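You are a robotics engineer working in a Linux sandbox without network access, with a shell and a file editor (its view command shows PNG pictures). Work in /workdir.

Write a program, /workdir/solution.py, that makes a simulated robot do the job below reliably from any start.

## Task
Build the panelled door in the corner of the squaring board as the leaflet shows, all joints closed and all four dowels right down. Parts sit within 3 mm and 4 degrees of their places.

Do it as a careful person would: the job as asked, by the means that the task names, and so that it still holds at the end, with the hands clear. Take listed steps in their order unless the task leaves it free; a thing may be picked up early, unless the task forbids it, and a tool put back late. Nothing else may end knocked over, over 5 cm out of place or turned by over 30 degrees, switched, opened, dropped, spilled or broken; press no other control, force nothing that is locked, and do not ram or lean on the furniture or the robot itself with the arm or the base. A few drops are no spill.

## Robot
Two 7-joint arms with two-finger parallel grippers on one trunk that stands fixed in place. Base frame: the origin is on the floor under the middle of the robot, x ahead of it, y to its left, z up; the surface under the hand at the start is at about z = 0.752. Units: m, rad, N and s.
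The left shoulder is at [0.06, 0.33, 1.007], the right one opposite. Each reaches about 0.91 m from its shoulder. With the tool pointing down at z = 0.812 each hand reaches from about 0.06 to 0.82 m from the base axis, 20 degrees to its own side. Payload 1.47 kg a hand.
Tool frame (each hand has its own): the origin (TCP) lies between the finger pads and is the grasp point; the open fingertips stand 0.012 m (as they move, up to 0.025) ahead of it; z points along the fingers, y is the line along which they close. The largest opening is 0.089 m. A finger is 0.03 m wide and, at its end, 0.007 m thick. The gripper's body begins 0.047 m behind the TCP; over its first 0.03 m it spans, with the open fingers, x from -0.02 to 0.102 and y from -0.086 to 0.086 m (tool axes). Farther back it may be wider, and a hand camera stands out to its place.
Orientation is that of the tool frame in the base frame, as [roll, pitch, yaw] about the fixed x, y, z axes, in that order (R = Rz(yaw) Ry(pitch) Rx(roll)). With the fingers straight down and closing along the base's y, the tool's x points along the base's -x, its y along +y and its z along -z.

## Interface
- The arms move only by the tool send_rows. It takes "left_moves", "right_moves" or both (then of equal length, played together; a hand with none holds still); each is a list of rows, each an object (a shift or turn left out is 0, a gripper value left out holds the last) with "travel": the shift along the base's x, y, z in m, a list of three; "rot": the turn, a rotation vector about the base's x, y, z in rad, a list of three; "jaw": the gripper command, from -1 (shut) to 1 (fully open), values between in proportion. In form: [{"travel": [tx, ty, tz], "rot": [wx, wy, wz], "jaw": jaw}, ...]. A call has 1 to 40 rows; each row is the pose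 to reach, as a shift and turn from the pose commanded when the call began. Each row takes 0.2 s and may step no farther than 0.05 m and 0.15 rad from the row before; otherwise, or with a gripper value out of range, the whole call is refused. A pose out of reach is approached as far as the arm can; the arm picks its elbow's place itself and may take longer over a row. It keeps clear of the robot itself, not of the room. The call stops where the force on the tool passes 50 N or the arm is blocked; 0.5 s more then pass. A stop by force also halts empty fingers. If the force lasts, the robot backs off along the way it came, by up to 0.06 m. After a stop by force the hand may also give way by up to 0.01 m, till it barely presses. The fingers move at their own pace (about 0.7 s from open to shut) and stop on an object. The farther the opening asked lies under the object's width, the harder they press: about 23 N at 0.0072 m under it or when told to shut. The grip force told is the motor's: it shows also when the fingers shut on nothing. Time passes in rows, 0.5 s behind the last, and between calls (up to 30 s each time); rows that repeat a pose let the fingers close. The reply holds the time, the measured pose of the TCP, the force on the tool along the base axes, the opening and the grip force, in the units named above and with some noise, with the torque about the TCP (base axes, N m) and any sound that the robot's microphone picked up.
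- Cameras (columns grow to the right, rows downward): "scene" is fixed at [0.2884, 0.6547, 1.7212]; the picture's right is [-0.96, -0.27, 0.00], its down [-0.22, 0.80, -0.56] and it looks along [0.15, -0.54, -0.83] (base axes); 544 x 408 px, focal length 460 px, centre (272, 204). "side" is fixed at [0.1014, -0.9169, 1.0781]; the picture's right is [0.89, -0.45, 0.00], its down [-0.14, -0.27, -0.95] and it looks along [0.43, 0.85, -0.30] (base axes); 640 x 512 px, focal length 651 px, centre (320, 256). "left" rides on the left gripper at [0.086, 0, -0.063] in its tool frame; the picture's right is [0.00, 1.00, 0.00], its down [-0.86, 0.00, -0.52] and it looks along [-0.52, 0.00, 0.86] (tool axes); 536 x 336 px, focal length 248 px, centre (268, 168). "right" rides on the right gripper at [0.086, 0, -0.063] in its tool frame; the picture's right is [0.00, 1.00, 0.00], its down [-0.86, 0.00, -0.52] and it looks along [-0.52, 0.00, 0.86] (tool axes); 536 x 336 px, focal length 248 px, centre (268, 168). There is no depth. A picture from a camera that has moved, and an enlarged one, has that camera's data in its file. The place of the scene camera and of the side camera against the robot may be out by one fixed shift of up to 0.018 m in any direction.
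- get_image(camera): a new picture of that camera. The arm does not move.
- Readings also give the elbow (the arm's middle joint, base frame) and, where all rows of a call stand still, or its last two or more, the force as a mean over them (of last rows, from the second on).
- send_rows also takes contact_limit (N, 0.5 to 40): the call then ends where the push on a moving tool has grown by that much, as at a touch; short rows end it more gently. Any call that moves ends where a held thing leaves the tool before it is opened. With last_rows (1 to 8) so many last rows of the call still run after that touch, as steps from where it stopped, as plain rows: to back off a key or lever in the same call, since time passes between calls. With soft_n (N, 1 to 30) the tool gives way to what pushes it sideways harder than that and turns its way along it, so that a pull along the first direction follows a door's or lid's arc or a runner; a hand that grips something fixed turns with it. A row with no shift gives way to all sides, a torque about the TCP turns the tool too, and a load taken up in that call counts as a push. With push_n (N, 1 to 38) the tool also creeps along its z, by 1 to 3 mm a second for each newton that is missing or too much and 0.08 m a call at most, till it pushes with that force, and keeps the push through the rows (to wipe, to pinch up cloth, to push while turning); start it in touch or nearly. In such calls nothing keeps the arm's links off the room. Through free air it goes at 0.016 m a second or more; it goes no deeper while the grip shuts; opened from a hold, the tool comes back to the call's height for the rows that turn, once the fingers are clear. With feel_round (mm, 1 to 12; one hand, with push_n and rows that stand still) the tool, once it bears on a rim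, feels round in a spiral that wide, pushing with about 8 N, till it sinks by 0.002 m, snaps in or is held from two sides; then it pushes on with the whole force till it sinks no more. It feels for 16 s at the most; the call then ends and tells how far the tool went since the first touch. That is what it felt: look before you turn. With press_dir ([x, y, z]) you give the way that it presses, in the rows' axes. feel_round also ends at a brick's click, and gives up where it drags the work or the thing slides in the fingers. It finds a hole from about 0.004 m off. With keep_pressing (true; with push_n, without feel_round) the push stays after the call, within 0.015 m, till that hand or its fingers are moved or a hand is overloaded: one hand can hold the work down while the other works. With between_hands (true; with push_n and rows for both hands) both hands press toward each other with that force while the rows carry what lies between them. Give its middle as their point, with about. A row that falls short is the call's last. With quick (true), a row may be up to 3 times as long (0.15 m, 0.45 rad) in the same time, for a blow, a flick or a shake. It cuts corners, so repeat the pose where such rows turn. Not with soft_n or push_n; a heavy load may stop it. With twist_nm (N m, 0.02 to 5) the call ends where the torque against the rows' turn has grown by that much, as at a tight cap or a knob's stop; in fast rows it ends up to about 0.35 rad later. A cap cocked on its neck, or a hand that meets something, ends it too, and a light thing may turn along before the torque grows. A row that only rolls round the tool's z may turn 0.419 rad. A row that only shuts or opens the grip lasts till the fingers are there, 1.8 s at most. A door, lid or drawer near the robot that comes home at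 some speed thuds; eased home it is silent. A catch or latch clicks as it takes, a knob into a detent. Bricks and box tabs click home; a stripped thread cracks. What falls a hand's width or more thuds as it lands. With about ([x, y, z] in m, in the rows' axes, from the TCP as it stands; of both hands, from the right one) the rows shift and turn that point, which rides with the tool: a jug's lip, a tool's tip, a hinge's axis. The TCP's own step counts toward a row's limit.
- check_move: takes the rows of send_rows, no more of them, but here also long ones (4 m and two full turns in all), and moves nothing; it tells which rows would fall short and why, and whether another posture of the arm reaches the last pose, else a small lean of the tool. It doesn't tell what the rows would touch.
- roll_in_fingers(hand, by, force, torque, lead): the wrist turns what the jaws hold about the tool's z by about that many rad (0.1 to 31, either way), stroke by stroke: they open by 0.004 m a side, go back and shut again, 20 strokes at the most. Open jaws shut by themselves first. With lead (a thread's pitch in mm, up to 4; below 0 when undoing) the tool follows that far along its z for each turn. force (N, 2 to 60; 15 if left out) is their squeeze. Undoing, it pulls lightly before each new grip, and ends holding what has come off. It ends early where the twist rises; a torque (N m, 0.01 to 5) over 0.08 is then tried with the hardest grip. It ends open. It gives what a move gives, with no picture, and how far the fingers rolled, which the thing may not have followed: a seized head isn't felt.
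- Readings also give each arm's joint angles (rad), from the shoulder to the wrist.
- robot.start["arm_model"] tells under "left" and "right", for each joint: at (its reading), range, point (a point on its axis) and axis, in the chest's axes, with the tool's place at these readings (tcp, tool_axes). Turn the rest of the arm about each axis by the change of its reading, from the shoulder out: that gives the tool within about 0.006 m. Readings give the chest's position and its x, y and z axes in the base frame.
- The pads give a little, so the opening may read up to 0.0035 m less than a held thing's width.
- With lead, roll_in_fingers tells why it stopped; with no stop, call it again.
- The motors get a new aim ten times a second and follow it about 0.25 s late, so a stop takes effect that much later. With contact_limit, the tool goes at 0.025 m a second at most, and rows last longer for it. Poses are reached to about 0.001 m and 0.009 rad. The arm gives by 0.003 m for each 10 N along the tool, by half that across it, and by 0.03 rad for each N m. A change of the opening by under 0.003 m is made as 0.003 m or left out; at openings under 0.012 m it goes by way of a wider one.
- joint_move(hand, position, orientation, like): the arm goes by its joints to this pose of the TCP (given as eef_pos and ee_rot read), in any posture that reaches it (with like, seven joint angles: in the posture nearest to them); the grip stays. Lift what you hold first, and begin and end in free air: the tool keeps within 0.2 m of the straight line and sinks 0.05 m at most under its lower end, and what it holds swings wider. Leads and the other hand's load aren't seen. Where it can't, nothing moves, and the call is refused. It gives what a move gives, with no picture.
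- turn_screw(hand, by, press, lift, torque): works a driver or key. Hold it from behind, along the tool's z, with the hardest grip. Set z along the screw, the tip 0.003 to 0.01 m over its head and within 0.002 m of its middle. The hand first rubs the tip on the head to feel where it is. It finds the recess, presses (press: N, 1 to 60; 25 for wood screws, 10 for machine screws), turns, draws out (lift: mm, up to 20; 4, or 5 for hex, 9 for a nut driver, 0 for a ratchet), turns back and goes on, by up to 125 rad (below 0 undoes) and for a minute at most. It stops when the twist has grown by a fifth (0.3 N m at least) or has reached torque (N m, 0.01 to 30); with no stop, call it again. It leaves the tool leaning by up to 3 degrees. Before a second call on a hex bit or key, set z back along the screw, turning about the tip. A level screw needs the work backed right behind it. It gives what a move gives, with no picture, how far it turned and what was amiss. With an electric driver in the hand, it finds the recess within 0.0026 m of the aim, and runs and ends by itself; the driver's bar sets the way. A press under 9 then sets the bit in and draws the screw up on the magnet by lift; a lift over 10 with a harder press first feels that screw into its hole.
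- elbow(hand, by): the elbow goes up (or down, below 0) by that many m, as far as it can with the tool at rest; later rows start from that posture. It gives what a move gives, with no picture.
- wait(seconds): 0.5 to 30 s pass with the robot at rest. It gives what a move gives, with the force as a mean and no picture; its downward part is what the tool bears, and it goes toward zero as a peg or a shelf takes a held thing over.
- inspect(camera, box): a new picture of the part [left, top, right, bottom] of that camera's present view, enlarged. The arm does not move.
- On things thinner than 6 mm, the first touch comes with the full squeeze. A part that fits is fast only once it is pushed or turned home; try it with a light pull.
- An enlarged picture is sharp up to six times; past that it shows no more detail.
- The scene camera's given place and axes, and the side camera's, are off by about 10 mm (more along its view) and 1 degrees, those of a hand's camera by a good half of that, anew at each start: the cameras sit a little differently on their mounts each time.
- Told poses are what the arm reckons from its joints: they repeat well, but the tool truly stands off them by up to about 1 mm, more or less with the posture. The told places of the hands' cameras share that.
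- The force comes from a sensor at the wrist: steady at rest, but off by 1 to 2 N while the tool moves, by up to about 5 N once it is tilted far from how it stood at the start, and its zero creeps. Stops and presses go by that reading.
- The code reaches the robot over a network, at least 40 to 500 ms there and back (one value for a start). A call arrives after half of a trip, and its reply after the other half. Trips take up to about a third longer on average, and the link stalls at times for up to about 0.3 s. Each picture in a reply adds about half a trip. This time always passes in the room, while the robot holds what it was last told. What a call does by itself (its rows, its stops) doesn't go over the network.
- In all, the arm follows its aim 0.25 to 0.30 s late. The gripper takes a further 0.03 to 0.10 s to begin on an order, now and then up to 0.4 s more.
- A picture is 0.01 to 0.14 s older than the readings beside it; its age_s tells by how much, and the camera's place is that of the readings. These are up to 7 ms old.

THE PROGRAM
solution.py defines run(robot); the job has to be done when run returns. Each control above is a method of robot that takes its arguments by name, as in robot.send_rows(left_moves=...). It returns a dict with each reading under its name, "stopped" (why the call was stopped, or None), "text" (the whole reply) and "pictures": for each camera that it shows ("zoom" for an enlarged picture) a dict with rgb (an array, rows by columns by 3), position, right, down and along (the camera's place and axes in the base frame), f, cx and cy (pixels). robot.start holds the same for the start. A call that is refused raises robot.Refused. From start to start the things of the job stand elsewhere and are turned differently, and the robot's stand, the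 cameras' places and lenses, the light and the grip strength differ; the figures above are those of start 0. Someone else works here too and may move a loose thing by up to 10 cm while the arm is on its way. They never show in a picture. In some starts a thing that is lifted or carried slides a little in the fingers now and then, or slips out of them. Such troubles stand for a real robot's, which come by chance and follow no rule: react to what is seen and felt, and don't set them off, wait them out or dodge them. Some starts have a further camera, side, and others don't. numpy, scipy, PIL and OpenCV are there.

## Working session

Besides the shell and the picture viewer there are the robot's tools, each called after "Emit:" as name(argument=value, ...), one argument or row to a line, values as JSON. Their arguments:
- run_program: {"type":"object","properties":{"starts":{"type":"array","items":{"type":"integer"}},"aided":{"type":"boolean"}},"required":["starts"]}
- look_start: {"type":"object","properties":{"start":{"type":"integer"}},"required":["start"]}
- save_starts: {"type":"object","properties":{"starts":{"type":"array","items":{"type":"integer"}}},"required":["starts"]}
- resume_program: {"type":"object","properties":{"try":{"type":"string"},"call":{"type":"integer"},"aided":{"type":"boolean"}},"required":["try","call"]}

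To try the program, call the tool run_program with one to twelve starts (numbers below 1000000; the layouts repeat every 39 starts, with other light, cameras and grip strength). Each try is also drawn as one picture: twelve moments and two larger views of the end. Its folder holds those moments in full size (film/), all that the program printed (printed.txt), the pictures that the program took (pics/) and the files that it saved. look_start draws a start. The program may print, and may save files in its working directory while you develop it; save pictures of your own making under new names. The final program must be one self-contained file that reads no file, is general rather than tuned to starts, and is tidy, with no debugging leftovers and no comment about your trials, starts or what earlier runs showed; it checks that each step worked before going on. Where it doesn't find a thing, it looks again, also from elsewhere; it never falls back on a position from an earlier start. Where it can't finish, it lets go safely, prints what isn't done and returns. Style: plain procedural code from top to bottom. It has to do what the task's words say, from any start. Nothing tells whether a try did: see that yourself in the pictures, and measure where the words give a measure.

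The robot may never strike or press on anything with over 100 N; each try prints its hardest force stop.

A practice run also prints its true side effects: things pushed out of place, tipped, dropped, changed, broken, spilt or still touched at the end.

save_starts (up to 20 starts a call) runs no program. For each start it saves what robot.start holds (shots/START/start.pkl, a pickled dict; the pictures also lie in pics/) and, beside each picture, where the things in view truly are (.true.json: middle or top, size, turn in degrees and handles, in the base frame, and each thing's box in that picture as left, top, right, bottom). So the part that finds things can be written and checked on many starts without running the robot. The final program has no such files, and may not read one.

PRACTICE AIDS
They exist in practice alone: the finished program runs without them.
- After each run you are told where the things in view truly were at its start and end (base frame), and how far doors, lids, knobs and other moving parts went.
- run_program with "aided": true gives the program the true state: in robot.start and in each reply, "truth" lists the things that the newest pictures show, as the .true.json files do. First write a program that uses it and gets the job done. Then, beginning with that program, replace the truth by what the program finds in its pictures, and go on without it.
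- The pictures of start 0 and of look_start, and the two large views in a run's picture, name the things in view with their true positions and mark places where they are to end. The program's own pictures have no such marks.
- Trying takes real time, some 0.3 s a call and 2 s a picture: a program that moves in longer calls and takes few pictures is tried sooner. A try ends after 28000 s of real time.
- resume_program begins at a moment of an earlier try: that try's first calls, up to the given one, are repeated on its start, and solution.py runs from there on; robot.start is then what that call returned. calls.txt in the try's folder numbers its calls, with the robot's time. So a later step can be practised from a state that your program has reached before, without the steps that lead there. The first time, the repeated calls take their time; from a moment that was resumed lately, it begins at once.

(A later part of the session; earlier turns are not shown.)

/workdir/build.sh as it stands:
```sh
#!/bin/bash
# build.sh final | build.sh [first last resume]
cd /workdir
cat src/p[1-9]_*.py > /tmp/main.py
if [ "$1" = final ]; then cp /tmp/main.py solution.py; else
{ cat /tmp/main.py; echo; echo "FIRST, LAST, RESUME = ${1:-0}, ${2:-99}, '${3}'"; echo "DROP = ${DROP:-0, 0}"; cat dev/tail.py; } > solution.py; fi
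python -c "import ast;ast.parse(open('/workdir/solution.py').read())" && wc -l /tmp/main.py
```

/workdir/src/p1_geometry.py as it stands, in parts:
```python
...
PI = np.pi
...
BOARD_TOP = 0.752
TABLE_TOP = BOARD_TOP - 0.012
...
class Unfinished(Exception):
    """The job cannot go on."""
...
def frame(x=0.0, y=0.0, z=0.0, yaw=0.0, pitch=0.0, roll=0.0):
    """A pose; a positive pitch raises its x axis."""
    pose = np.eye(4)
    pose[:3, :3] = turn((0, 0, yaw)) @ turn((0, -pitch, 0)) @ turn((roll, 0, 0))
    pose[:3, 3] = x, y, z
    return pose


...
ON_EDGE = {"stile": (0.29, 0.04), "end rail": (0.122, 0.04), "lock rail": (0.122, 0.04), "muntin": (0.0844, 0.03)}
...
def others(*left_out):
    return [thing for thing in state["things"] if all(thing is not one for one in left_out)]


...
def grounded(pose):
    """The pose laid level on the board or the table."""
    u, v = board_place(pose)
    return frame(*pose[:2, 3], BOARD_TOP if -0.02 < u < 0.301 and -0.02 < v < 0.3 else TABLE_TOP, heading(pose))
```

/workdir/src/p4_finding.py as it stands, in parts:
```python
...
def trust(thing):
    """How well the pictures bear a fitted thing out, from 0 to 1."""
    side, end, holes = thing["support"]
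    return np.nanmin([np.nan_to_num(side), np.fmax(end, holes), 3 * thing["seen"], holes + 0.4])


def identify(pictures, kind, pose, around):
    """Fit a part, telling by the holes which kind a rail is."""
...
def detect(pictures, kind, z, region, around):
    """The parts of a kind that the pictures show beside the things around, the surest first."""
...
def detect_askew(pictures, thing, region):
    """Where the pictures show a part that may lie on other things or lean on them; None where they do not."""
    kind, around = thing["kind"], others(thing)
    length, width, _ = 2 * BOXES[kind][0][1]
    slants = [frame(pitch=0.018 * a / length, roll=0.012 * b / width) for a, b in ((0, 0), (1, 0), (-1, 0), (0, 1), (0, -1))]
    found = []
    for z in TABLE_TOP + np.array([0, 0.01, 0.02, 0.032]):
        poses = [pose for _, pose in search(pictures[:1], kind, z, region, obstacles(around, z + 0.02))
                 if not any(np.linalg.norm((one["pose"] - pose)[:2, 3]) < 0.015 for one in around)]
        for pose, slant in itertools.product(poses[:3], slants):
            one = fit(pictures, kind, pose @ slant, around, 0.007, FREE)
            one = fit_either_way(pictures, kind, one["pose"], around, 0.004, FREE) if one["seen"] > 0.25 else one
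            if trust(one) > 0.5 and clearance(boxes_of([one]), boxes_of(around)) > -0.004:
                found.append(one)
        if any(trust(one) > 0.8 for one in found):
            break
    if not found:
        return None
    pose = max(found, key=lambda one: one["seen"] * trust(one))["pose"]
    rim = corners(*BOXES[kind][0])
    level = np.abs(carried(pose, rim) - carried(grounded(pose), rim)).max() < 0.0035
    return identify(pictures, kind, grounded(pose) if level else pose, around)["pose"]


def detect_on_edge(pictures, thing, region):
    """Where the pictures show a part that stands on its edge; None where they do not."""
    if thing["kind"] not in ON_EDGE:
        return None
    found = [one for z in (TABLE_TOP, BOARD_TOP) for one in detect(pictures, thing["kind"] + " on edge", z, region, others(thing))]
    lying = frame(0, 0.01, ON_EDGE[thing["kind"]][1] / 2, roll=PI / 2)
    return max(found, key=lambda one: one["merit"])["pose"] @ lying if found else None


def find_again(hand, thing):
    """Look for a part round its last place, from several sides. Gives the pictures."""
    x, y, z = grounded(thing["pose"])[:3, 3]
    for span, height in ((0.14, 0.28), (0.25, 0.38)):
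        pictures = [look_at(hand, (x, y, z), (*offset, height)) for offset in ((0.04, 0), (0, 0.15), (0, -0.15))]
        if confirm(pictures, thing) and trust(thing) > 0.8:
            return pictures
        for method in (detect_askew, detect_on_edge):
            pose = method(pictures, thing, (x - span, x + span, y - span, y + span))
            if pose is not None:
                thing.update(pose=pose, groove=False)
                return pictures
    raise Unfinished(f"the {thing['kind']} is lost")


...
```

```bash
cd /workdir && cat src/p5*.py
```

```text
# ---------------------------------------------------------------- handling parts

WIDTHS = {"stile": 0.04, "end rail": 0.04, "lock rail": 0.04, "muntin": 0.03, "panel": 0.058}
HOVER = 0.1


def dowel_grips():
    """From above for a dowel that stands; with the corners of the fingertips, across or endwise, for one that lies."""
    for yaw, pitch in itertools.product(np.arange(8) * PI / 4, (0, 0.17, 0.35, 0.52)):
        yield 2.5 * pitch, frame(0, 0, 0.032, yaw, pitch), 0.01
    for yaw, pitch in itertools.product((0, PI), (0.67, 0.78, 0.9, 1.02, 1.3, PI / 2)):
        yield 6 + 2 * abs(pitch - 0.78), frame(0.0038, 0, 0.043, pitch=pitch) @ frame(-0.015, yaw=yaw), 0.01
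    for yaw, side, pitch in itertools.product((0, PI), (PI / 2, -PI / 2), (0, 0.3, 0.55, 0.8)):
        under = frame(0.0038, 0, 0.025, pitch=PI / 2) @ frame(yaw=side) @ frame(0.004 * (pitch - 1), pitch=pitch)
        yield 8 + pitch, under @ frame(0.015, yaw=yaw), 0.05


@functools.cache
def grips(kind):
    """Ways to grip a part, the plainest first: cost, the hand's pose in the part's frame as it takes the part and
    once the part has lined up with the pads, the part's width there, and the opening to come with."""
    options = []
    if kind == "dowel":
        for (cost, tips, width), margin in itertools.product(dowel_grips(), (0.016, 0.008)):
            grip = tips @ frame(z=fingertip(width))
            options.append((cost + (margin < 0.01), grip, grip, width, width + margin))
        return sorted(options, key=lambda option: option[0])
    width, to_tcp = WIDTHS[kind], frame(z=fingertip(WIDTHS[kind]))
    shifts = {"stile": 0.03, "muntin": 0.01, "panel": 0.01}.get(kind, 0.02) * np.arange(-2, 3)
    flank = 0.0126 if kind == "panel" else 0.02
    for shift, yaw, pitch, roll, (height, cost), margin in itertools.product(
            shifts, (0, PI), 0.174 * np.arange(-3, 4), 0.065 * np.arange(-4, 5),
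            ((0.003, 0), (0.008, 0.6), (0.014, 2)), (0.014, 0.008)):
        margin += 0.017 * abs(roll)
        height += 0.015 * abs(np.sin(pitch)) + (width + margin) / 2 * abs(roll)
        if height + width / 2 * abs(roll) < flank - 0.0045 + 0.009 * abs(np.sin(pitch)):
            cost += abs(shift) / shifts[-1] + 2.5 * abs(pitch) + 15 * abs(roll) + (margin < 0.0139)
            options.append((cost, frame(shift, 0, height, yaw, pitch, roll) @ to_tcp,
                            frame(shift, 0, height, yaw, pitch) @ to_tcp, width, width + margin))
    return sorted(options, key=lambda option: option[0])


def plan(thing, goals, start=None):
    """The best hand and grip to take a part to one of the goals; None where there is none."""
    start = thing["pose"] if start is None else start
    floors = (lowest(placed(pose, BOXES[thing["kind"]])) for pose in (start, goals[0]))
    before, after = (obstacles(others(thing), floor) + [ground(floor - 0.0035)] for floor in floors)
    best = {"cost": np.inf}
    for cost, grip, held, width, opening in grips(thing["kind"]):
        if cost >= best["cost"]:
            break
        for hand in hands():
            if not reachable(hand, start @ grip):
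                continue
            ends = [goal for goal in goals if reachable(hand, goal @ held)]
            first_gap = room(start @ grip, opening, before) if ends else 0
            for goal in ends if first_gap > 0.001 else []:
                total = cost + 0.7 * (hand != state["active"]) + 500 * max(0, 0.006 - first_gap)
                total += sum(2 for tried in thing.get("failed", []) if tried["hand"] == hand
                             and np.abs(tried["grip"] - grip)[:2].max() < 0.2 and distance(tried["grip"], grip) < 0.015)
                total += 0.1 * (polar(hand, start @ grip)[3] ** 2 + polar(hand, goal @ held)[3] ** 2)
                gap = room(goal @ held, width + 0.01, after) if total < best["cost"] else 0
                total += 500 * max(0, 0.004 - gap)
                if gap > 0.001 and total < best["cost"]:
                    best = {"cost": total, "thing": thing, "hand": hand, "grip": grip, "held": held,
                            "width": width, "opening": opening, "goal": goal}
    return best if "hand" in best else None


def holding(way):
    return abs(state["reply"][way["hand"] + "_grip_width"] - way["width"] + 0.001) < 0.004


def held_pose(way):
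    return here(way["hand"]) @ np.linalg.inv(way["held"])


def close_on(way):
    """Go down from the hover and grip. Where that fails, go back up."""
    hand, thing, pose = way["hand"], way["thing"], way["thing"]["pose"] @ way["grip"]
    if move(hand, pose @ frame(z=0.035), opening=way["opening"]):
        move(hand, pose, limit=5)
    if distance(here(hand), pose) < 0.004:
        move(hand, opening=way["width"] - 0.009)
        if holding(way):
            state["way"] = way
            return True
        move(hand, opening=max(way["opening"], state["reply"][hand + "_grip_width"] + 0.008))
    move(hand, pose @ frame(z=HOVER))
    thing.setdefault("failed", []).append(way)
    return False


def take(way):
    """Look at a part from above and grip it. Where that fails, find out where it and its neighbours lie now."""
    hand, thing = way["hand"], way["thing"]
    planned = thing["pose"]
    use(hand)
    travel(hand, planned @ way["grip"] @ frame(z=HOVER), FULL_OPENING)
    if confirm([look(hand)], thing) or thing.pop("still", False):
        if distance(planned, thing["pose"]) > 0.005:
            return False
        if close_on(way):
            return True
    pictures = find_again(hand, thing)
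    thing["still"] = distance(planned, thing["pose"]) < 0.004
    for other in all_of(*COUNTS):
        if thing["still"] and not other.get("set") and distance(other["pose"], planned) < 0.2:
            if not confirm(pictures, other):
                find_again(hand, other)
    return False


def let_go(way):
    hand = way["hand"]
    state["way"] = None
    move(hand, opening=way["width"] + 0.01)
    move(hand, state["aim"][hand] @ frame(z=0.05))


def release(way):
    """Let go of a part and see where it lies."""
    hand, thing = way["hand"], way["thing"]
    thing["pose"], dropped = grounded(held_pose(way)), not holding(way)
    let_go(way)
    move(hand, state["aim"][hand] @ frame(z=HOVER - 0.05), opening=FULL_OPENING)
    if dropped or not confirm([look(hand)], thing, 0.008):
        find_again(hand, thing)


def carry(way):
    """Lift the part in the hand and lay it down at its goal."""
    hand, thing, goal = way["hand"], way["thing"], way["goal"] @ way["held"]
    load = placed(np.linalg.inv(way["held"]), BOXES[thing["kind"]])
    if move(hand, raised(state["aim"][hand], 0.025)) and holding(way):
        haul(hand, raised(goal, 0.02), thing, load)
    if holding(way):
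        aim = state["aim"][hand]
        move(hand, raised(aim, grounded(held_pose(way))[2, 3] - held_pose(way)[2, 3] - 0.003), limit=3)
    release(way)


def both_ways(kind, pose):
    return [pose] if kind in ("stile", "end rail") else [pose, pose @ frame(yaw=PI)]


def lies_at(thing, pose, shift, angle):
    return any(distance(thing["pose"], one) < shift and abs(heading(relative(one, thing["pose"]))) < angle
               for one in both_ways(thing["kind"], pose))


def plan_by_stopover(thing, goals):
    """A way to a free place on the board from which the part can be taken on to one of the goals."""
    boxes = obstacles(others(thing), BOARD_TOP)
    for u, v, yaw in itertools.product((0.2, 0.245, 0.15), (0.145, 0.1, 0.19), np.arange(4) * PI / 2):
        stop = on_board(u, v, yaw)
        if clearance(placed(stop, BOXES[thing["kind"]]), boxes) > 0.012 and plan(thing, goals, stop):
            way = plan(thing, [stop])
            if way:
                return way
    return None


def drag(thing):
    """Draw a part that cannot be gripped to a freer place, with the fingertips on its top. One that stands on its
    edge is pushed over instead."""
    hand, pose, options = nearer_hand(thing["pose"]), thing["pose"], []
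    boxes, on_edge = obstacles(others(thing), lowest(boxes_of([thing]))), pose[2, 2] < 0.5
    runs = ((PI / 2, -PI / 2), (0.055,)) if on_edge else (np.arange(12) * PI / 6, (0.02, 0.04, 0.07))
    for angle, length in itertools.product(*runs):
        shifts = [frame(*run * turn((0, 0, heading(pose) + angle))[:, 0]) for run in np.linspace(0, length, 5)]
        gaps = [min(0.025, clearance(placed(shift @ pose, BOXES[thing["kind"]]), boxes)) for shift in shifts]
        remote = abs(polar(hand, shifts[-1] @ pose)[0] - 0.5)
        options.append((gaps[-1] + 3 * (min(gaps) - gaps[0]) - 0.03 * length - 0.08 * remote, shifts[-1]))
    shift = max(options, key=lambda option: option[0])[1]
    spot = carried(pose, (0, 0, 0.01)) + (0, 0, WIDTHS[thing["kind"]] / 2 if on_edge else 0.01) - 0.6 * on_edge * shift[:3, 3]
    for pitch in (0, 0.2, 0.4, 0.6, 0.8):
        top = frame(*spot, polar(hand, pose)[1], pitch) @ frame(0.015 * (pitch > 0), 0, fingertip(0.01))
        if reachable(hand, top):
            break
    use(hand)
    travel(hand, raised(top, 0.03), 0.01)
    if not move(hand, raised(top, -0.009), limit=3, step=0.004):
        move(hand, raised(state["aim"][hand], -0.002))
    move(hand, shift @ state["aim"][hand], limit=12, step=0.004)
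    move(hand, raised(state["aim"][hand], 0.05))
    thing["pose"] = shift @ pose
    find_again(hand, thing)


def choose(kind, pose):
    """The loose part of a kind that is easiest to take to a pose."""
    loose = [thing for thing in all_of(kind) if "slot" not in thing]
    ways = [plan(thing, [pose, pose @ frame(yaw=PI)]) or {"cost": 50} for thing in loose]
    return min(zip(loose, ways), key=lambda pair: pair[1]["cost"] + 5 * distance(pair[0]["pose"], pose))[0]


def fetch(thing, pose, shift=0.012, angle=0.15):
    """See to it that a part lies on the board, that near to a pose."""
    goals = both_ways(thing["kind"], pose)
    for _ in range(12):
        if thing["pose"][2, 2] < 0.5:
            drag(thing)
        elif thing["kind"] == "end rail" and not thing.get("groove"):
            find_groove(nearer_hand(thing["pose"]), thing)
        elif lies_at(thing, pose, shift, angle):
            return
        else:
            way = plan(thing, goals) or plan_by_stopover(thing, goals)
            if way is None:
                drag(thing)
            elif take(way):
                carry(way)
    raise Unfinished(f"the {thing['kind']} could not be brought to the board")


def grab(thing, entry, end):
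    """Bring a part to its entry on the board and grip it there, to slide it on to the end pose."""
    for _ in range(5):
        fetch(thing, entry)
        way = plan(thing, [min(both_ways(thing["kind"], end), key=lambda one: abs(heading(relative(one, thing["pose"]))))])
        if way and take(way):
            return way
    raise Unfinished(f"the {thing['kind']} could not be gripped on the board")


def lead(way, u, v, limit=8):
    """Slide the part in the hand to a place on the board. False where something stopped it."""
    return creep(way["hand"], on_board(u, v, board_heading(way["goal"])) @ way["held"], limit)


def push(face, run_up, opening, beyond=0.003, height=0.003):
    """Push a face along the x axis of its final pose, with the edges of both fingers. Gives how far short it stays."""
    for pitch, hand in itertools.product((0, 0.08, 0.16, 0.25), hands()):
        grip = frame(z=height + 0.03 * np.sin(pitch), pitch=pitch) @ frame(-0.0147, 0, fingertip(opening))
        start, end = face @ frame(-run_up) @ grip, face @ frame(beyond) @ grip
        if reachable(hand, start) and reachable(hand, end):
            break
    use(hand)
    travel(hand, raised(start, 0.04), opening)
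    if not move(hand, start, limit=4):
        move(hand, raised(start, 0.04))
        return run_up
    creep(hand, end, 8)
    short = -relative(face, here(hand) @ np.linalg.inv(grip))[0, 3]
    back = face @ frame(-short - 0.005) @ grip
    move(hand, back, raised(back, 0.05))
    return short


def push_in(thing, slot, opening, beyond):
    """Push a part from behind until it lies at its slot. Gives how far short it stays."""
    u, half_depth = board_place(slot)[0], WIDTHS[thing["kind"]] / 2
    rear = max(board_place(frame(*corner))[0] for item in boxes_of([thing]) for corner in corners(*item))
    across = board_place(thing["pose"])[1]
    short = push(on_board(u + half_depth, across, PI), rear - u - half_depth + 0.008, opening, beyond)
    thing["pose"] = on_board(u + max(short, 0), across, board_heading(slot))
    return short


def inspect(thing):
    """Look at a part on the board from above."""
    hand = state["active"]
    if not confirm([look_at(hand, thing["pose"][:3, 3], (0.04, 0, 0.22))], thing):
        find_again(hand, thing)
```

```bash
cd /workdir && cat src/p6*.py; echo ------; cat dev/tail.py; echo -----; cat dev/fa.py; cat dev/ov.sh dev/lg.sh dev/dl.sh dev/sh.py
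```

```text
# ---------------------------------------------------------------- the frame and the panels

def set_first_stile(stile, slot, attempt):
    """Lay the stile on the board, push it to the far fence and then along it into the corner."""
    if not lies_at(stile, slot, 0.025, 0.1):
        fetch(stile, on_board(0.22, 0.156, PI / 2), 0.006, 0.06)
    if push_in(stile, slot, 0.07, 0.003) < 0.004:
        u, v = board_place(stile["pose"])
        short = push(on_board(0.022, 0.29, -PI / 2), v - 0.145 + 0.008, 0.01, height=0.01)
        stile["pose"] = on_board(u, 0.145 + max(short, 0), PI / 2)
        push_in(stile, slot, 0.07, 0.003)
    inspect(stile)
    return lies_at(stile, slot, 0.0025, 0.02)


def set_rail(rail, slot, attempt):
    """Slide a rail's tenon into the first stile. The left rail is lined up by the fence."""
    lane = board_place(slot)[1]
    way = grab(rail, on_board(0.15, np.clip(lane, 0.045, 0.26), board_heading(slot)), slot)
    if lane < 0.03:
        lead(way, 0.14, lane + 0.008)
        lead(way, 0.14, lane - 0.003, 4)
        lane = board_place(held_pose(way))[1]
    for offset in (0.0003, 0.002, -0.0015, 0.004):
        lead(way, 0.136, lane + offset)
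        lead(way, 0.098, lane + offset)
        if board_place(held_pose(way))[0] < 0.104 or not holding(way):
            break
    else:
        lead(way, 0.15, lane + offset)
    release(way)
    return lies_at(rail, slot, 0.004, 0.05)


def enter_bay(way, v):
    """Slide a panel or muntin in between the rails. A muntin first eases their tenons apart with its own."""
    lead(way, 0.226, v)
    if way["thing"]["kind"] == "panel":
        return lead(way, 0.165, v)
    if not (lead(way, 0.205, v + 0.001) and lead(way, 0.181, v + 0.001)):
        return False
    for offset in (-0.0015, 0.0055, 0.0018):
        lead(way, 0.181, v + offset, 4)
    return lead(way, 0.165, v + 0.0018) and lead(way, 0.14, v + 0.0008)


def in_bay(thing, v):
    u, across, height = relative(on_board(0, 0), thing["pose"])[:3, 3]
    return u < 0.172 and abs(across - v) < 0.005 and height < 0.003


def set_in_bay(thing, slot, attempt):
    """Start a panel or muntin in the rails' grooves and push it home."""
    u, v = board_place(slot)
    if not in_bay(thing, v):
        way = grab(thing, on_board(0.235, v, PI / 2), on_board(0.165 if thing["kind"] == "panel" else 0.14, v, PI / 2))
        for offset in (0.0005, 0.0025, -0.0012, 0.0045):
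            if enter_bay(way, v + offset) or not holding(way):
                break
            lead(way, 0.23, v + offset)
        release(way)
    if in_bay(thing, v):
        push_in(thing, slot, 0.05, 0.0)
        inspect(thing)
    return lies_at(thing, slot, 0.005, 0.06) and board_place(thing["pose"])[0] < u + 0.002


def square_up():
    """Push the frame against the left fence."""
    push(on_board(0.101, 0.29, -PI / 2), 0.018, 0.07, 0.004, 0.01)


def set_second_stile(stile, slot, attempt):
    """Start the stile on the three tenons and push it home."""
    entry, lane = on_board(0.24, 0.145, -PI / 2), 0.145 + (0.0005, 0.002, -0.001, 0.0035, -0.0025)[attempt % 5]
    if not lies_at(stile, on_board(0.205, 0.145, -PI / 2), 0.026, 0.05):
        fetch(stile, entry)
    square_up()
    way = grab(stile, stile["pose"], on_board(0.214, 0.145, -PI / 2))
    lead(way, 0.22, lane)
    lead(way, 0.214, lane)
    release(way)
    if push_in(stile, slot, 0.07, 0.003) < 0.004:
        square_up()
        push_in(stile, slot, 0.07, 0.003)
    inspect(stile)
    return lies_at(stile, slot, 0.003, 0.02)


def seat_door():
    """Push the whole door into the corner."""
    square_up()
    push(on_board(0.202, 0.145, PI), 0.016, 0.07)


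# ---------------------------------------------------------------- the dowels

def find_dowel(dowel):
    """Find a dowel by what has changed near the door, or else on the whole table. A shifted door is seated first."""
    near, wide = state["earlier"]
    pictures = [look_again(earlier) for earlier in near]
    for stile in all_of("stile"):
        then, now = (fit(views, "stile", stile["pose"], others(stile, dowel), 0.008)["pose"] for views in (near, pictures))
        if distance(then, now) > 0.0012:
            seat_door()
            pictures = [look_again(earlier) for earlier in near]
            break
    score, pose = locate_dowel(pictures, dowel)
    if score < 0.5:
        score, pose = locate_dowel(pictures + [look_again(earlier) for earlier in wide], dowel)
    if score < 0.25:
        raise Unfinished("a dowel is lost")
    dowel["pose"] = pose


def entries(socket):
    """The poses in which a dowel may be let go in a hole."""
    return [socket @ frame(z=0.006, yaw=yaw) for yaw in np.arange(12) * PI / 6]


def plan_dowel(dowel, socket):
    """A way to a hole, or else to a free hole or the door's top, from where the dowel can be taken on."""
    rests = [on_board(0.101, 0.145, yaw) @ frame(-0.025, 0, 0.0265, pitch=-PI / 2) for yaw in np.arange(4) * PI / 2]
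    either_end_up = [dowel["pose"], dowel["pose"] @ frame(z=0.05, roll=PI)][:1 + (dowel["pose"][2, 2] < 0.3)]
    for stop in [socket] + free_sockets(None) + rests:
        if stop is socket or plan(dowel, entries(socket), stop):
            ways = [plan(dowel, entries(stop) if stop[2, 2] > 0.5 else [stop], pose) for pose in either_end_up]
            if any(ways):
                best = np.argmin([way["cost"] if way else np.inf for way in ways])
                dowel["pose"] = either_end_up[best]
                return ways[best]
    raise Unfinished("a dowel cannot be taken to its hole")


def take_dowel(way):
    """Look that the holder is still in its place and grip a dowel. Where that fails, find out where it is now."""
    hand, dowel, holder = way["hand"], way["thing"], all_of("holder")[0]
    planned, hover = dowel["pose"], dowel["pose"] @ way["grip"] @ frame(z=HOVER)
    use(hand)
    travel(hand, hover, FULL_OPENING)
    stored = [(one, relative(holder["pose"], one["pose"])) for one in all_of("dowel") if in_holder(one["pose"])]
    if in_holder(planned):
        if not confirm([look(hand)], holder):
            find_again(hand, holder)
        for one, spot in stored:
            one["pose"] = holder["pose"] @ spot
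        if distance(planned, dowel["pose"]) > 0.005 or distance(here(hand), hover) > 0.01:
            return False
    else:
        settle(hand)
    if close_on(way):
        return True
    find_dowel(dowel)
    return False


def drop_in(way):
    """Carry the dowel in the hand to its hole, feel for the hole and let the dowel down into it."""
    hand, dowel, goal = way["hand"], way["thing"], way["goal"] @ way["held"]
    if move(hand, raised(state["aim"][hand], 0.035)) and holding(way):
        haul(hand, raised(goal, 0.028), dowel, placed(np.linalg.inv(way["held"]), BOXES["dowel"]))
        settle(hand)
    for x, y in ((0, 0), (1, 0), (-1, 0), (0, 1), (0, -1), (2, 0), (-2, 0), (3, 0), (-3, 0), (4, 0), (-4, 0)):
        height = here(hand)[2, 3] - goal[2, 3]
        if not holding(way) or height < 0.009:
            break
        shift = frame(*turn((0, 0, heading(goal))) @ (0.0025 * x, 0.0025 * y, 0))
        if x or y:
            move(hand, raised(state["aim"][hand], 0.006), raised(shift @ goal, height + 0.006))
        move(hand, shift @ goal, limit=5, step=0.004)
    entered = holding(way) and way["goal"][2, 2] > 0.5 and distance(held_pose(way), way["goal"]) < 0.014
    dowel["pose"] = raised(way["goal"], -0.006) if entered else grounded(held_pose(way))
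    let_go(way)
    if not entered:
        find_dowel(dowel)


def press_down(dowel):
    """Press on a dowel with the fingertips. True where its top is felt at the right height."""
    way = plan(dowel, [dowel["pose"]])
    if way is None:
        return False
    hand, lean = way["hand"], np.arccos(min(1, way["held"][2, 2]))
    top = raised(way["goal"] @ way["held"], 0.018 + 0.004 * np.tan(lean)) @ frame(z=fingertip(0) - fingertip(0.01))
    use(hand)
    travel(hand, raised(top, 0.03), 0.0)
    move(hand, raised(top, -0.006), limit=6, step=0.004)
    proud = here(hand)[2, 3] - top[2, 3]
    move(hand, raised(top, 0.04))
    return -0.004 < proud < 0.0025


def set_dowel(dowel, socket, attempt):
    """Put a dowel into its hole and press it right down."""
    if "earlier" not in state:
        note_table()
    for _ in range(4):
        if distance(dowel["pose"], socket) < 0.004:
            if press_down(dowel):
                return True
            find_dowel(dowel)
        else:
            way = plan_dowel(dowel, socket)
            if take_dowel(way):
                drop_in(way)
    return False


# ---------------------------------------------------------------- the job

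SLOTS = {
    "the first stile": (set_first_stile, "stile", 0.02, 0.145, PI / 2),
    "the left rail": (set_rail, "end rail", 0.101, 0.02, PI),
    "the right rail": (set_rail, "end rail", 0.101, 0.27, 0.0),
    "the lock rail": (set_rail, "lock rail", 0.101, 0.145, 0.0),
    "the far left panel": (set_in_bay, "panel", 0.063, 0.0825, PI / 2),
    "the far right panel": (set_in_bay, "panel", 0.063, 0.2075, PI / 2),
    "the left muntin": (set_in_bay, "muntin", 0.101, 0.0825, PI / 2),
    "the right muntin": (set_in_bay, "muntin", 0.101, 0.2075, PI / 2),
    "the near left panel": (set_in_bay, "panel", 0.139, 0.0825, PI / 2),
    "the near right panel": (set_in_bay, "panel", 0.139, 0.2075, PI / 2),
    "the second stile": (set_second_stile, "stile", 0.182, 0.145, -PI / 2),
    "the near right dowel": (set_dowel, "dowel", 0.177, 0.27, 0.0),
    "the far right dowel": (set_dowel, "dowel", 0.025, 0.27, 0.0),
    "the near left dowel": (set_dowel, "dowel", 0.177, 0.02, 0.0),
    "the far left dowel": (set_dowel, "dowel", 0.025, 0.02, 0.0),
}


def open_slots():
    filled = [thing["slot"] for thing in state["things"] if thing.get("set")]
    return [name for name in SLOTS if name not in filled]


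def fill(name):
    """Make one attempt at a slot, with the part that was chosen for it."""
    step, kind, u, v, yaw = SLOTS[name]
    chosen = [thing for thing in all_of(kind) if thing.get("slot") == name]
    thing = chosen[0] if chosen else choose(kind, on_board(u if kind == "dowel" else 0.235, v, yaw))
    thing.update(slot=name, attempts=thing.get("attempts", 0) + 1)
    if thing["attempts"] > 6:
        raise Unfinished(f"{name} does not go into its place")
    thing["set"] = step(thing, on_board(u, v, yaw), thing["attempts"] - 1)


def review():
    """Look over the door. A part that has been moved out of its slot counts as loose again."""
    hand = state["active"]
    picture = look_at(hand, on_board(0.101, 0.145)[:3, 3], (0.04, 0, 0.27))
    for thing in [one for one in all_of(*COUNTS) if one.get("set")]:
        seen = fit([picture], thing["kind"], thing["pose"], others(thing), 0.003)
        side, end, holes = np.nan_to_num(seen["support"], nan=1.0)
        if min(side, end, holes) < 0.2:
            find_again(hand, thing)
            thing["set"] = lies_at(thing, on_board(*SLOTS[thing["slot"]][2:]), 0.008, 0.1)


def check_door():
    """Seat the door once more, and look at its frame."""
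    seat_door()
    middle = on_board(0.101, 0.145)
    pictures = [look_at(nearer_hand(middle), middle[:3, 3], (0.04, side, 0.27)) for side in (0.07, -0.07)]
    for thing in all_of("stile", "end rail", "lock rail", "muntin"):
        if not (confirm(pictures, thing, 0.003) and lies_at(thing, on_board(*SLOTS[thing["slot"]][2:]), 0.0035, 0.06)):
            print(f"At the end {thing['slot']} was not seen in its place.")


def begin(robot):
    state.clear()
    state.update(robot=robot, reply=robot.start, things=[], way=None, active="right",
                 mount={hand: np.eye(4) for hand in SIDES}, offset={hand: np.eye(4) for hand in SIDES},
                 opening={hand: FULL_OPENING for hand in SIDES})
    state["aim"] = {hand: here(hand) for hand in SIDES}
    state["shoulder"] = {hand: np.add(robot.start["chest position"], robot.start["arm_model"][hand]["point"][0])
                         for hand in SIDES}


def clear_away():
    """Set down whatever is held and take the hands away."""
    hand, way = state["active"], state["way"]
    if way:
        move(hand, raised(state["aim"][hand], min(0, TABLE_TOP - held_pose(way)[2, 3])), limit=3)
        let_go(way)
    park(hand)


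def run(robot):
    begin(robot)
    try:
        park("left")
        survey()
        while open_slots():
            fill(open_slots()[0])
            if "earlier" not in state:
                review()
        check_door()
    except (Unfinished, robot.Refused) as trouble:
        print(f"Stopped: {trouble}. Not done: {', '.join(open_slots()) or 'the last check'}.")
    clear_away()
------


# ======== development tail
import pickle, time, traceback, os
np.set_printoptions(suppress=True, linewidth=200)
DEV = {"n": 0, "truth": [], "shots": [], "depth": 0}
KN = {'door stile': 'stile', 'end rail': 'end rail', 'lock rail': 'lock rail', 'short muntin': 'muntin', 'raised panel': 'panel', 'peg holder': 'holder', 'leaflet': 'leaflet', 'walnut dowel': 'dowel'}
def log(*a):
    with open('log.txt', 'a') as f: print(' ' * DEV['depth'] + ' '.join(map(str, a)), file=f)
def show(p):
    if p is None: return '-'
    if all_of('board') and -.05 < board_place(p)[0] < .33 and -.05 < board_place(p)[1] < .33:
        q = relative(on_board(0, 0), p); return 'B(%.1f %.1f %.1f %.1f)' % (*q[:3, 3] * 1e3, np.degrees(heading(q)))
    return '(%.1f %.1f %.1f %.1f)' % (*p[:3, 3] * 1e3, np.degrees(heading(p)))
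def true_of(t):
    c = [q for q in DEV['truth'] if KN.get(q['name']) == t['kind']]
    if not c: return ''
    q = min(c, key=lambda q: np.linalg.norm(np.array(q['centre'][:2]) - t['pose'][:2, 3]))
    e = relative(t['pose'], frame(*q['centre'][:2], q['foot_top_z'][0], np.radians(q['yaw'] + (90 if 'rail' in q['name'] else 0))))
    return 'truth-est(%.1f %.1f %.1f %.0f tilt %s)' % (*e[:3, 3] * 1e3, np.degrees(heading(e)), q['tilt'])
class Spy:
    def __init__(s, r): s.r = r; s.start = r.start; s.Refused = r.Refused
    def __getattr__(s, name):
        def f(**k):
            if name == 'send_rows' and DEV.pop('drop', None):
                key = [a for a in k if a.endswith('_moves')][0]; rows = k[key]; i = int(RNG.integers(0, max(1, len(rows) - 2)))
                jaw = rows[0]['jaw']; rows = rows[:i + 1] + [dict(q, jaw=min(1, jaw + .45)) for q in rows[i + 1:i + 4]]
                s.r.send_rows(**{key: rows}); r = dict(s.r.send_rows(**{key: [{'jaw': jaw}] * 2}), stopped='INJECTED at row %d of %d' % (i, len(k[key]))); DEV['n'] += 2
                state['reply'] = r; log('!! DROP', r['stopped'], show(here(key[:-6]))); return r
            try: r = getattr(s.r, name)(**k)
            except s.r.Refused as e: log('!! REFUSED', name, str(e)[:200]); raise
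            DEV['n'] += 1
            if r.get('truth') is not None and r.get('pictures'): DEV['truth'] = r['truth']
            if name in ('send_rows', 'joint_move'):
                h = k.get('hand') or ('left' if 'left_moves' in k else 'right'); state['reply'] = r; q = r[h + '_joint angles']
                snd = [l for l in r['text'].split('\n') if any(w in l.lower() for w in ('sound', 'thud', 'click', 'short', 'left the', 'slip'))]
                log('#%d' % DEV['n'], h[0], 'J' if 'hand' in k else '%d L%s' % (len(k[h + '_moves']), k.get('contact_limit', '')), show(here(h)), 'F', r[h + '_force'], 'w', r[h + '_grip_width'], r[h + '_finger_force'], 'j3,5,7 %.2f %.2f %.2f' % (q[2], q[4], q[6]), 't', r['time_s'], (r['stopped'] or '')[:110], *snd)
            return r
        return f
def traced(name, before, after):
    inner = globals()[name]
    def f(*a, **k):
        log('>' + name, before(*a, **k)); DEV['depth'] += 1
        try: r = inner(*a, **k)
        finally: DEV['depth'] -= 1
        if after: log('<' + name, after(r, *a, **k))
        return r
    globals()[name] = f
def wayinfo(w, *a):
    g = w['grip']; r = Rotation.from_matrix(g[:3, :3]).as_euler('ZYX', degrees=True)
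    return '%s %s cost %.1f shift %.0f z %.1f ypr %s open %.0f from %s to %s' % (w['hand'], w['thing']['kind'], w['cost'], g[0, 3] * 1e3, g[2, 3] * 1e3, np.round(r), w['opening'] * 1e3, show(w['thing']['pose']), show(w['goal']))
_look, _confirm, _depth, _move = look, confirm, groove_depth, move
def look(hand):
    p = _look(hand)
    DEV['shots'].append({**{k: v for k, v in p.items() if k not in ('rgb', 'clear')}, 'n': DEV['n'], 'truth': DEV['truth'], 'things': [{k: v for k, v in t.items() if k != 'failed'} for t in state['things']]})
    pickle.dump((DEV['shots'], state['mount'], state['offset']), open('shots.pkl', 'wb'))
    log('#%d picture' % DEV['n'], hand)
    return p
def confirm(pictures, thing, reach=0.005):
    old = thing['pose']
    r = _confirm(pictures, thing, reach)
    f = thing if r else fit(pictures, thing['kind'], thing['pose'], others(thing), reach)
    log('confirm', r, thing['kind'], show(f['pose']), 'moved %.1f' % (distance(old, f['pose']) * 1e3), np.round(f['support'], 2), round(f['seen'], 2), true_of(f))
    return r
def groove_depth(p, rail, side):
    d = _depth(p, rail, side); log('groove', side, round(float(d), 3), true_of(rail)); return d
def move(hand, *path, **k):
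    r = _move(hand, *path, **k)
    if r and path and distance(here(hand), path[-1]) > .004: log('!! OFF', np.round((here(hand) - path[-1])[:3, 3] * 1e3, 1), np.round(turn_vector(relative(path[-1], here(hand))), 3))
    return r
_haul = haul
def haul(hand, goal, held, load):
    if RNG.random() < DROP[held['kind'] == 'dowel'] and held.get('drops', 0) < (DROP + (1,))[2]:
        DEV['drop'] = True; held['drops'] = held.get('drops', 0) + 1
    return _haul(hand, goal, held, load)
RNG = np.random.default_rng()
def dinfo(p):
    if p is None: return 'none'
    c = carried(p, (0, 0, .025)); T = [q for q in DEV['truth'] if q['name'] == 'walnut dowel']
    q = min(T, key=lambda q: np.linalg.norm(q['centre'] - c)) if T else None
    return '%s mid %s axis %s' % (show(frame(*c)), np.round(c, 4), np.round(p[:3, 2], 2)) + (' truth-est %s yaw %s tilt %s' % (np.round((q['centre'] - c) * 1e3, 1), q['yaw'], q['tilt']) if q else '')
_find_dowel = find_dowel
def find_dowel(d):
    n0 = len(DEV['shots']); log('>find_dowel', show(d['pose']), np.round(d['pose'][:2, 3], 3)); _find_dowel(d); log('<find_dowel', dinfo(d['pose']))
    T = {tuple(q['centre']): q for s in DEV['shots'][n0:] for q in s['truth'] if q['name'] == 'walnut dowel'}
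    T = [q for q in T.values() if all(np.linalg.norm(q['centre'] - carried(o['pose'], (0, 0, .025))) > .008 for o in all_of('dowel') if o is not d)]
    if T and CHEAT:
        q = T[-1]; log('!! TRUE', q['centre'], q['yaw'], q['tilt'])
        if np.linalg.norm(q['centre'] - carried(d['pose'], (0, 0, .025))) > .006:
            log('!! CHEAT'); d['pose'] = frame(*q['centre'], np.radians(q['yaw'] + 90), -np.radians(q['tilt'])) @ frame(z=-.025)
CHEAT = True
traced('drag', lambda t: (t['kind'], show(t['pose'])), lambda r, t: show(t['pose']))
for _n in ('take', 'take_dowel'): traced(_n, wayinfo, lambda r, *a: r)
for _n in ('carry', 'drop_in'): traced(_n, lambda w: '', None)
traced('press_down', lambda w: '', lambda r, w: r)
traced('find_again', lambda h, t: (h, t['kind'], show(t['pose'])), lambda r, h, t: (show(t['pose']), 'tilt %.0f' % np.degrees(np.arccos(min(1, t['pose'][2, 2]))), true_of(t)))
traced('push', lambda face, *a, **k: (show(face), np.round(a, 4)), lambda r, *a, **k: 'short %.1f' % (r * 1e3))
def stepper(i, name, step):
    def f(*a):
        if i < FIRST or i > LAST: return
        log('==== step', i, name, 'after call', DEV['n'], 'real', round(time.time() - DEV['t0']), 'cpu', round(time.process_time()))
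        pickle.dump(({k: v for k, v in state.items() if k not in ('robot', 'reply', 'earlier')}, DEV['n']), open('state%d.pkl' % i, 'wb'))
        step(*a)
        if i == 0:
            for t in state['things']: log(t['kind'], np.round(t['pose'][:2, 3], 4), round(np.degrees(heading(t['pose']))), np.round(t.get('support', 0), 2), round(float(t.get('merit', 0)), 2))
            log('offset', np.round(state['offset']['left'][:2, 3] * 1e3, 1))
    return f
STEPS = [(n, stepper(i, n, s), a) for i, (n, s, a) in enumerate(STEPS)]
_run, _begin, _park = run, begin, park
def begin(robot):
    if not RESUME: return _begin(robot)
    saved, DEV['n'] = pickle.load(open('/workdir/runs/%s/state%d.pkl' % (RESUME, FIRST), 'rb'))
    state.update(saved, robot=robot, reply=robot.start)
    if 'left_eef_pos' not in robot.start: command('wait', seconds=.5)
    def once(h): globals()['park'] = _park
    globals()['park'] = once
def run(robot):
    DEV['t0'] = time.time()
    try: _run(Spy(robot))
    except Exception: log(traceback.format_exc()); print(traceback.format_exc()[-600:])
    log('==== end', DEV['n'], 'real', round(time.time() - DEV['t0']), 'cpu', round(time.process_time()))
-----
# offline find_again over logged cases
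import os;os.environ['OMP_NUM_THREADS']=os.environ['OPENBLAS_NUM_THREADS']='1'
exec(open('/workdir/dev/sh.py').read().split("if __name__")[0])
from multiprocessing import Pool
cv2.setNumThreads(1)
KN = {'door stile': 'stile', 'end rail': 'end rail', 'lock rail': 'lock rail', 'short muntin': 'muntin', 'raised panel': 'panel', 'peg holder': 'holder'}
def cases(run):
    L=open(f'/workdir/runs/{run}/log.txt').read().split('\n');out=[]
    for i,l in enumerate(L):
        if '>find_again' in l:
            j=next((k for k in range(i+1,len(L)) if '<find_again' in L[k]),len(L))
            out.append((run,l.split("'")[3],l.split("'")[5],[int(m.group(1)) for x in L[i:j] for m in [re.search(r'#(\d+) picture',x)] if m]))
    return out
def one(c):
    run,kind,where,N=c;S=load(run)
    if len(N)<3: return None
    P=[pic(S[n]) for n in N];state['things']=P[0]['things']
    x,y=np.array(where.strip('B()').split()[:2],float)/1e3
    at=on_board(x,y)[:2,3] if where[0]=='B' else np.array([x,y])
    thing=min(all_of(kind),key=lambda t:np.linalg.norm(t['pose'][:2,3]-at))
    T={tuple(q['centre']):q for p in P for q in p['truth'] if KN.get(q['name'])==kind}
    T=[q for q in T.values() if all(np.linalg.norm(q['centre'][:2]-o['pose'][:2,3])>.008 for o in all_of(kind) if o is not thing)]
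    it=iter(P);n=[0]
    def la(*a): n[0]+=1;return next(it)
    globals()['look_at']=la;t=time.time()
    try: find_again('left',thing)
    except (Unfinished,RuntimeError,StopIteration): return '%s %d %s LOST %s'%(run,N[0],kind,[(q['centre'],q['tilt']) for q in T])
    p=thing['pose'];c=carried(p,(0,0,.01 if kind!='holder' else .012))
    if not T: return '%s %d %s no truth'%(run,N[0],kind)
    q=min(T,key=lambda q:np.linalg.norm(q['centre']-c));e=(q['centre']-c)*1e3
    ya=np.degrees(wrapped(np.radians(q['yaw']+90*('rail' in kind))-heading(p),{'stile':2*PI,'holder':PI/2}.get(kind,PI)))
    ti=np.degrees(np.arccos(min(1,p[2,2])))
    return '%s %d %s views %d err %s yaw %.0f tilt %.0f/%s %.0fs %s'%(run,N[0],kind,n[0],np.round(e),ya,ti,q['tilt'],time.time()-t,'BAD' if np.abs(e).max()>4 or abs(ya)>4 else '')
R=[r.split('/')[-1] for r in sorted(glob.glob('/workdir/runs/'+sys.argv[1]))]
with Pool(2) as p:
    for r in p.imap(one,[c for r in R for c in cases(r)]):
        if r: print(r,flush=True)
#!/bin/bash
# overview of a run: ov.sh 015
for d in /workdir/runs/$1_start*; do echo "## $(basename $d): $(grep '====' $d/log.txt | awk '{for(i=1;i<=NF;i++) if($i=="call"||$i=="end") n=$(i+1); if(NR>1) printf "%d ", n-p; p=n} END{print "| real",$(NF-2),"cpu",$NF}')"; grep -E "====|!! REF|False|<find_again|thud|sound|Traceback|Error|left the|reach" $d/log.txt | awk '/====/{h=$3;next} {print "  s" h, $0}' | sed 's/  */ /g; s/ j3,5,7 [-0-9. ]* t / t /' | cut -c1-${2:-150} | head -${3:-12}; head -3 $d/printed.txt; done
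#!/bin/bash
# compact log: lg.sh run [from-step-regex]
sed -n "/==== step ${2:-0} /,/==== step ${3:-99} /p" /workdir/runs/$1/log.txt | sed 's/ j3,5,7 [-0-9. ]* t / t /; s/stopped in row \([0-9]*\) ([a-z]* hand): the force on the tool changed.*/STOP\1/' | grep -v ' picture ' | cut -c1-180
#!/bin/bash
sed -n '/==== step 12/,$p' /workdir/runs/$1/log.txt | grep -E "====|!!|take_dowel|find_dowel|press_down [TF]|STOP|stopped|Error|line [0-9]|confirm F" | grep -v "held thing left\|<take_dowel True" | sed 's/ F \[/ [/; s/ j3,5,7 [-0-9. ]* t / t /; s/stopped in row \([0-9]*\) ([a-z]* hand): the force on the tool changed.*/STOP\1/; s/  */ /g' | cut -c1-160
import pickle,glob,sys,time,re
exec(open('/tmp/main.py').read())
from PIL import Image
np.set_printoptions(suppress=True,linewidth=200)
def load(run):
    S,state['mount'],state['offset']=pickle.load(open(f'/workdir/runs/{run}/shots.pkl','rb'))
    F=[f for f in sorted(glob.glob(f'/workdir/runs/{run}/pics/*.png'),key=lambda f:int(f.split('/')[-1].split('_')[0])) if not f.split('/')[-1].startswith('000') and ('left' in f or 'right' in f)]
    F=F[-len(S):] if len(F)>len(S)+1 else F
    for s,f in zip(S,F): s['file']=f
    return {s['n']:s for s in S}
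def pic(s):
    s['rgb']=np.asarray(Image.open(s['file']).convert('RGB'),'f4');mask_fingers(s,.002);state['things']=s['things'];return s
def draw(p,things,sc=2):
    im=cv2.resize(p['rgb'].astype('u1'),None,fx=sc,fy=sc,interpolation=cv2.INTER_CUBIC)
    for t in things:
        if t['kind'] not in EDGES: continue
        P,sl,off,g=find_edges(p,t,.0015,near_boxes(t,[o for o in things if o is not t]))
        for u,o in zip(project(p,P),off):
            cv2.circle(im,tuple(((u+.5)*sc*16-8).astype(int)),14,(0,255,0) if abs(o)<1 else (255,0,255),-1,cv2.LINE_AA,4)
    return im
def sheet(ims,cols,out='/tmp/a.png'):
    ims=list(ims)+[np.zeros_like(ims[0])]*(-len(ims)%cols)
    Image.fromarray(np.vstack([np.hstack(ims[i:i+cols]) for i in range(0,len(ims),cols)]).astype('u1')).save(out)
if __name__=='__main__' and sys.argv[0].endswith('sh.py'):
    S=load(sys.argv[1]);N=list(map(int,sys.argv[3:]));sc=float(sys.argv[2])
    ims=[]
    for n in N:
        im=cv2.resize(pic(S[n])['rgb'].astype('u1'),None,fx=sc,fy=sc,interpolation=cv2.INTER_CUBIC);cv2.putText(im,str(n),(4,16),0,.55,(255,0,255),1);ims.append(im)
    sheet(ims,min(len(N),int(3/sc)))
```

```bash
cd /workdir && python - <<'E'
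import re
p='src/p4_finding.py'; s=open(p).read()
old=s[s.index("    if not found:\n        return None\n    pose = max(found"):s.index("def find_again")]
new='''    if not found:
        return None
    askew = max(found, key=lambda one: one["seen"] * trust(one))
    level = identify(pictures, kind, grounded(askew["pose"]), around)
    if askew["pose"][2, 2] > 0.99 and level["seen"] * trust(level) > 0.85 * askew["seen"] * trust(askew):
        return level
    return identify(pictures, kind, askew["pose"], around)


def detect_on_edge(pictures, thing, region):
    """The part as the pictures show it standing on its edge; None where they do not."""
    if thing["kind"] not in ON_EDGE:
        return None
    found = [one for z in (TABLE_TOP, BOARD_TOP)
             for one in detect(pictures, thing["kind"] + " on edge", z, region, others(thing))]
    for one in found:
        one["pose"] = one["pose"] @ frame(0, 0.01, ON_EDGE[thing["kind"]][1] / 2, roll=PI / 2)
    return max(found, key=lambda one: one["merit"], default=None)


'''
s=s.replace(old,new)
s=s.replace('"""Where the pictures show a part that may lie on other things or lean on them; None where they do not."""','"""The part as the pictures show it, be it flat, on other things or leaning on them; None where they do not."""')
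old=s[s.index("        for method in (detect_askew"):s.index('    raise Unfinished(f"the {thing')]
new='''        region = (x - span, x + span, y - span, y + span)
        found = [one for one in (detect_askew(pictures, thing, region), detect_on_edge(pictures, thing, region)) if one]
        if found:
            thing.update(pose=max(found, key=lambda one: one["seen"] * trust(one))["pose"], groove=False)
            return pictures
'''
s=s.replace(old,new)
open(p,'w').write(s)
E
./build.sh final
cat >> dev/fa.py <<'E'
E
python - <<'E'
p='/workdir/dev/fa.py'; s=open(p).read()
s=s.replace("def one(c):","""INFO=[]
def wrap(n):
    f=globals()[n]
    def g(*a):
        r=f(*a)
        if r: INFO.append('%s %.2f %.2f'%(n[7:],trust(r),r['seen']))
        return r
    globals()[n]=g
wrap('detect_askew');wrap('detect_on_edge')
def one(c):
    INFO.clear()""").replace("else '')\n","else '')+' '+str(INFO)\n")
open(p,'w').write(s)
E
time python dev/fa.py '019_start*'
```

```text
1522 /tmp/main.py
019_start10 78 stile views 3 err [-1.  0.  0.] yaw -0 tilt 0/0 0s  []
019_start10 152 end rail views 3 err [-1.  1.  0.] yaw 0 tilt 0/0 8s  ['askew 0.88 2.35']
019_start10 186 end rail views 3 err [-1.  1.  0.] yaw -1 tilt 0/0 0s  []
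019_start10 210 end rail views 3 err [-1.  1.  0.] yaw -0 tilt 0/0 0s  []
019_start10 332 panel views 3 err [-1.  0.  0.] yaw -0 tilt 0/0 6s  ['askew 0.95 2.86']
019_start10 589 stile views 3 err [-1.  0. -0.] yaw 0 tilt 14/16 25s  ['askew 0.99 2.77']
019_start11 78 stile views 3 err [-0. -1.  0.] yaw -1 tilt 0/0 11s  ['askew 0.96 2.63']
019_start12 135 stile views 3 err [-1. -1.  0.] yaw 0 tilt 0/0 40s  ['askew 0.84 2.04']
019_start14 78 stile views 3 err [-0. -0.  0.] yaw -0 tilt 0/0 13s  ['askew 1.00 2.86']
019_start15 79 stile views 3 err [-0.  1.  0.] yaw -0 tilt 0/0 13s  ['askew 1.00 2.85']
019_start15 166 end rail views 3 err [-1.  0.  0.] yaw 0 tilt 0/0 10s  ['askew 1.00 2.97']
019_start15 334 panel views 3 err [0. 0. 0.] yaw 0 tilt 0/0 9s  ['askew 0.80 2.57']
019_start17 226 panel views 3 err [0. 1. 1.] yaw 0 tilt 8/8 7s  ['askew 0.86 2.57']
019_start17 324 muntin views 3 err [0. 0. 0.] yaw 0 tilt 0/0 7s  ['askew 0.92 2.95']
019_start17 433 panel views 3 err [-0.  0.  0.] yaw 0 tilt 0/0 7s  ['askew 0.90 2.72']
019_start17 494 panel views 3 err [-1.  1.  0.] yaw 0 tilt 0/0 8s  ['askew 0.85 2.60']
019_start18 102 stile views 3 err [ 1. -1.  0.] yaw 0 tilt 0/0 11s  ['askew 0.99 2.91']
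019_start18 130 stile views 3 err [ 1. -1.  0.] yaw 0 tilt 0/0 12s  ['askew 0.96 2.65']
019_start18 270 lock rail views 3 err [-0. -1. -0.] yaw 0 tilt 1/0 18s  ['askew 0.83 2.71']
019_start18 359 panel views 3 err [-0. -2.  1.] yaw 1 tilt 14/14 8s  ['askew 0.85 2.34']
019_start18 420 muntin views 3 err [-0. -2.  0.] yaw 0 tilt 90/90 27s  ['askew 0.55 1.88', 'on_edge 0.78 2.66']
019_start18 436 muntin views 3 err [-0. -2.  0.] yaw 0 tilt 90/90 25s  ['askew 0.59 1.90', 'on_edge 0.78 2.68']
019_start18 457 muntin views 3 err [ 1. -1.  0.] yaw -0 tilt 90/90 25s  ['askew 0.55 1.85', 'on_edge 0.78 2.84']
019_start18 478 muntin views 3 err [ 1. -1.  0.] yaw 0 tilt 90/90 27s  ['askew 0.55 1.85', 'on_edge 0.78 2.68']
019_start18 499 muntin views 3 err [-0. -1.  0.] yaw -0 tilt 90/90 22s  ['on_edge 0.78 2.84']
019_start18 532 muntin views 3 err [-0. -2.  0.] yaw -0 tilt 0/0 8s  ['askew 1.00 3.00']
019_start19 81 stile views 3 err [ 1. -1. -1.] yaw -0 tilt 2/2 13s  ['askew 0.97 2.65']
019_start19 168 end rail views 3 err [1. 1. 0.] yaw 45 tilt 90/90 24s BAD ['on_edge 0.60 2.52']
019_start42 129 end rail views 3 err [-1.  1.  0.] yaw 0 tilt 3/3 10s  ['askew 1.00 2.93']
019_start42 199 end rail views 3 err [-1.  2.  1.] yaw -0 tilt 6/6 10s  ['askew 0.99 2.39']
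019_start42 329 panel views 3 err [-0.  0.  0.] yaw -0 tilt 0/0 8s  ['askew 0.95 2.88']
019_start45 79 stile views 3 err [ 2. -0.  0.] yaw 0 tilt 0/0 13s  ['askew 0.96 2.63']
019_start45 191 end rail views 3 err [ 2. -0.  0.] yaw 2 tilt 15/15 15s  ['askew 0.95 2.67']
real	3m47.109s
user	7m16.423s
sys	0m0.732s
```

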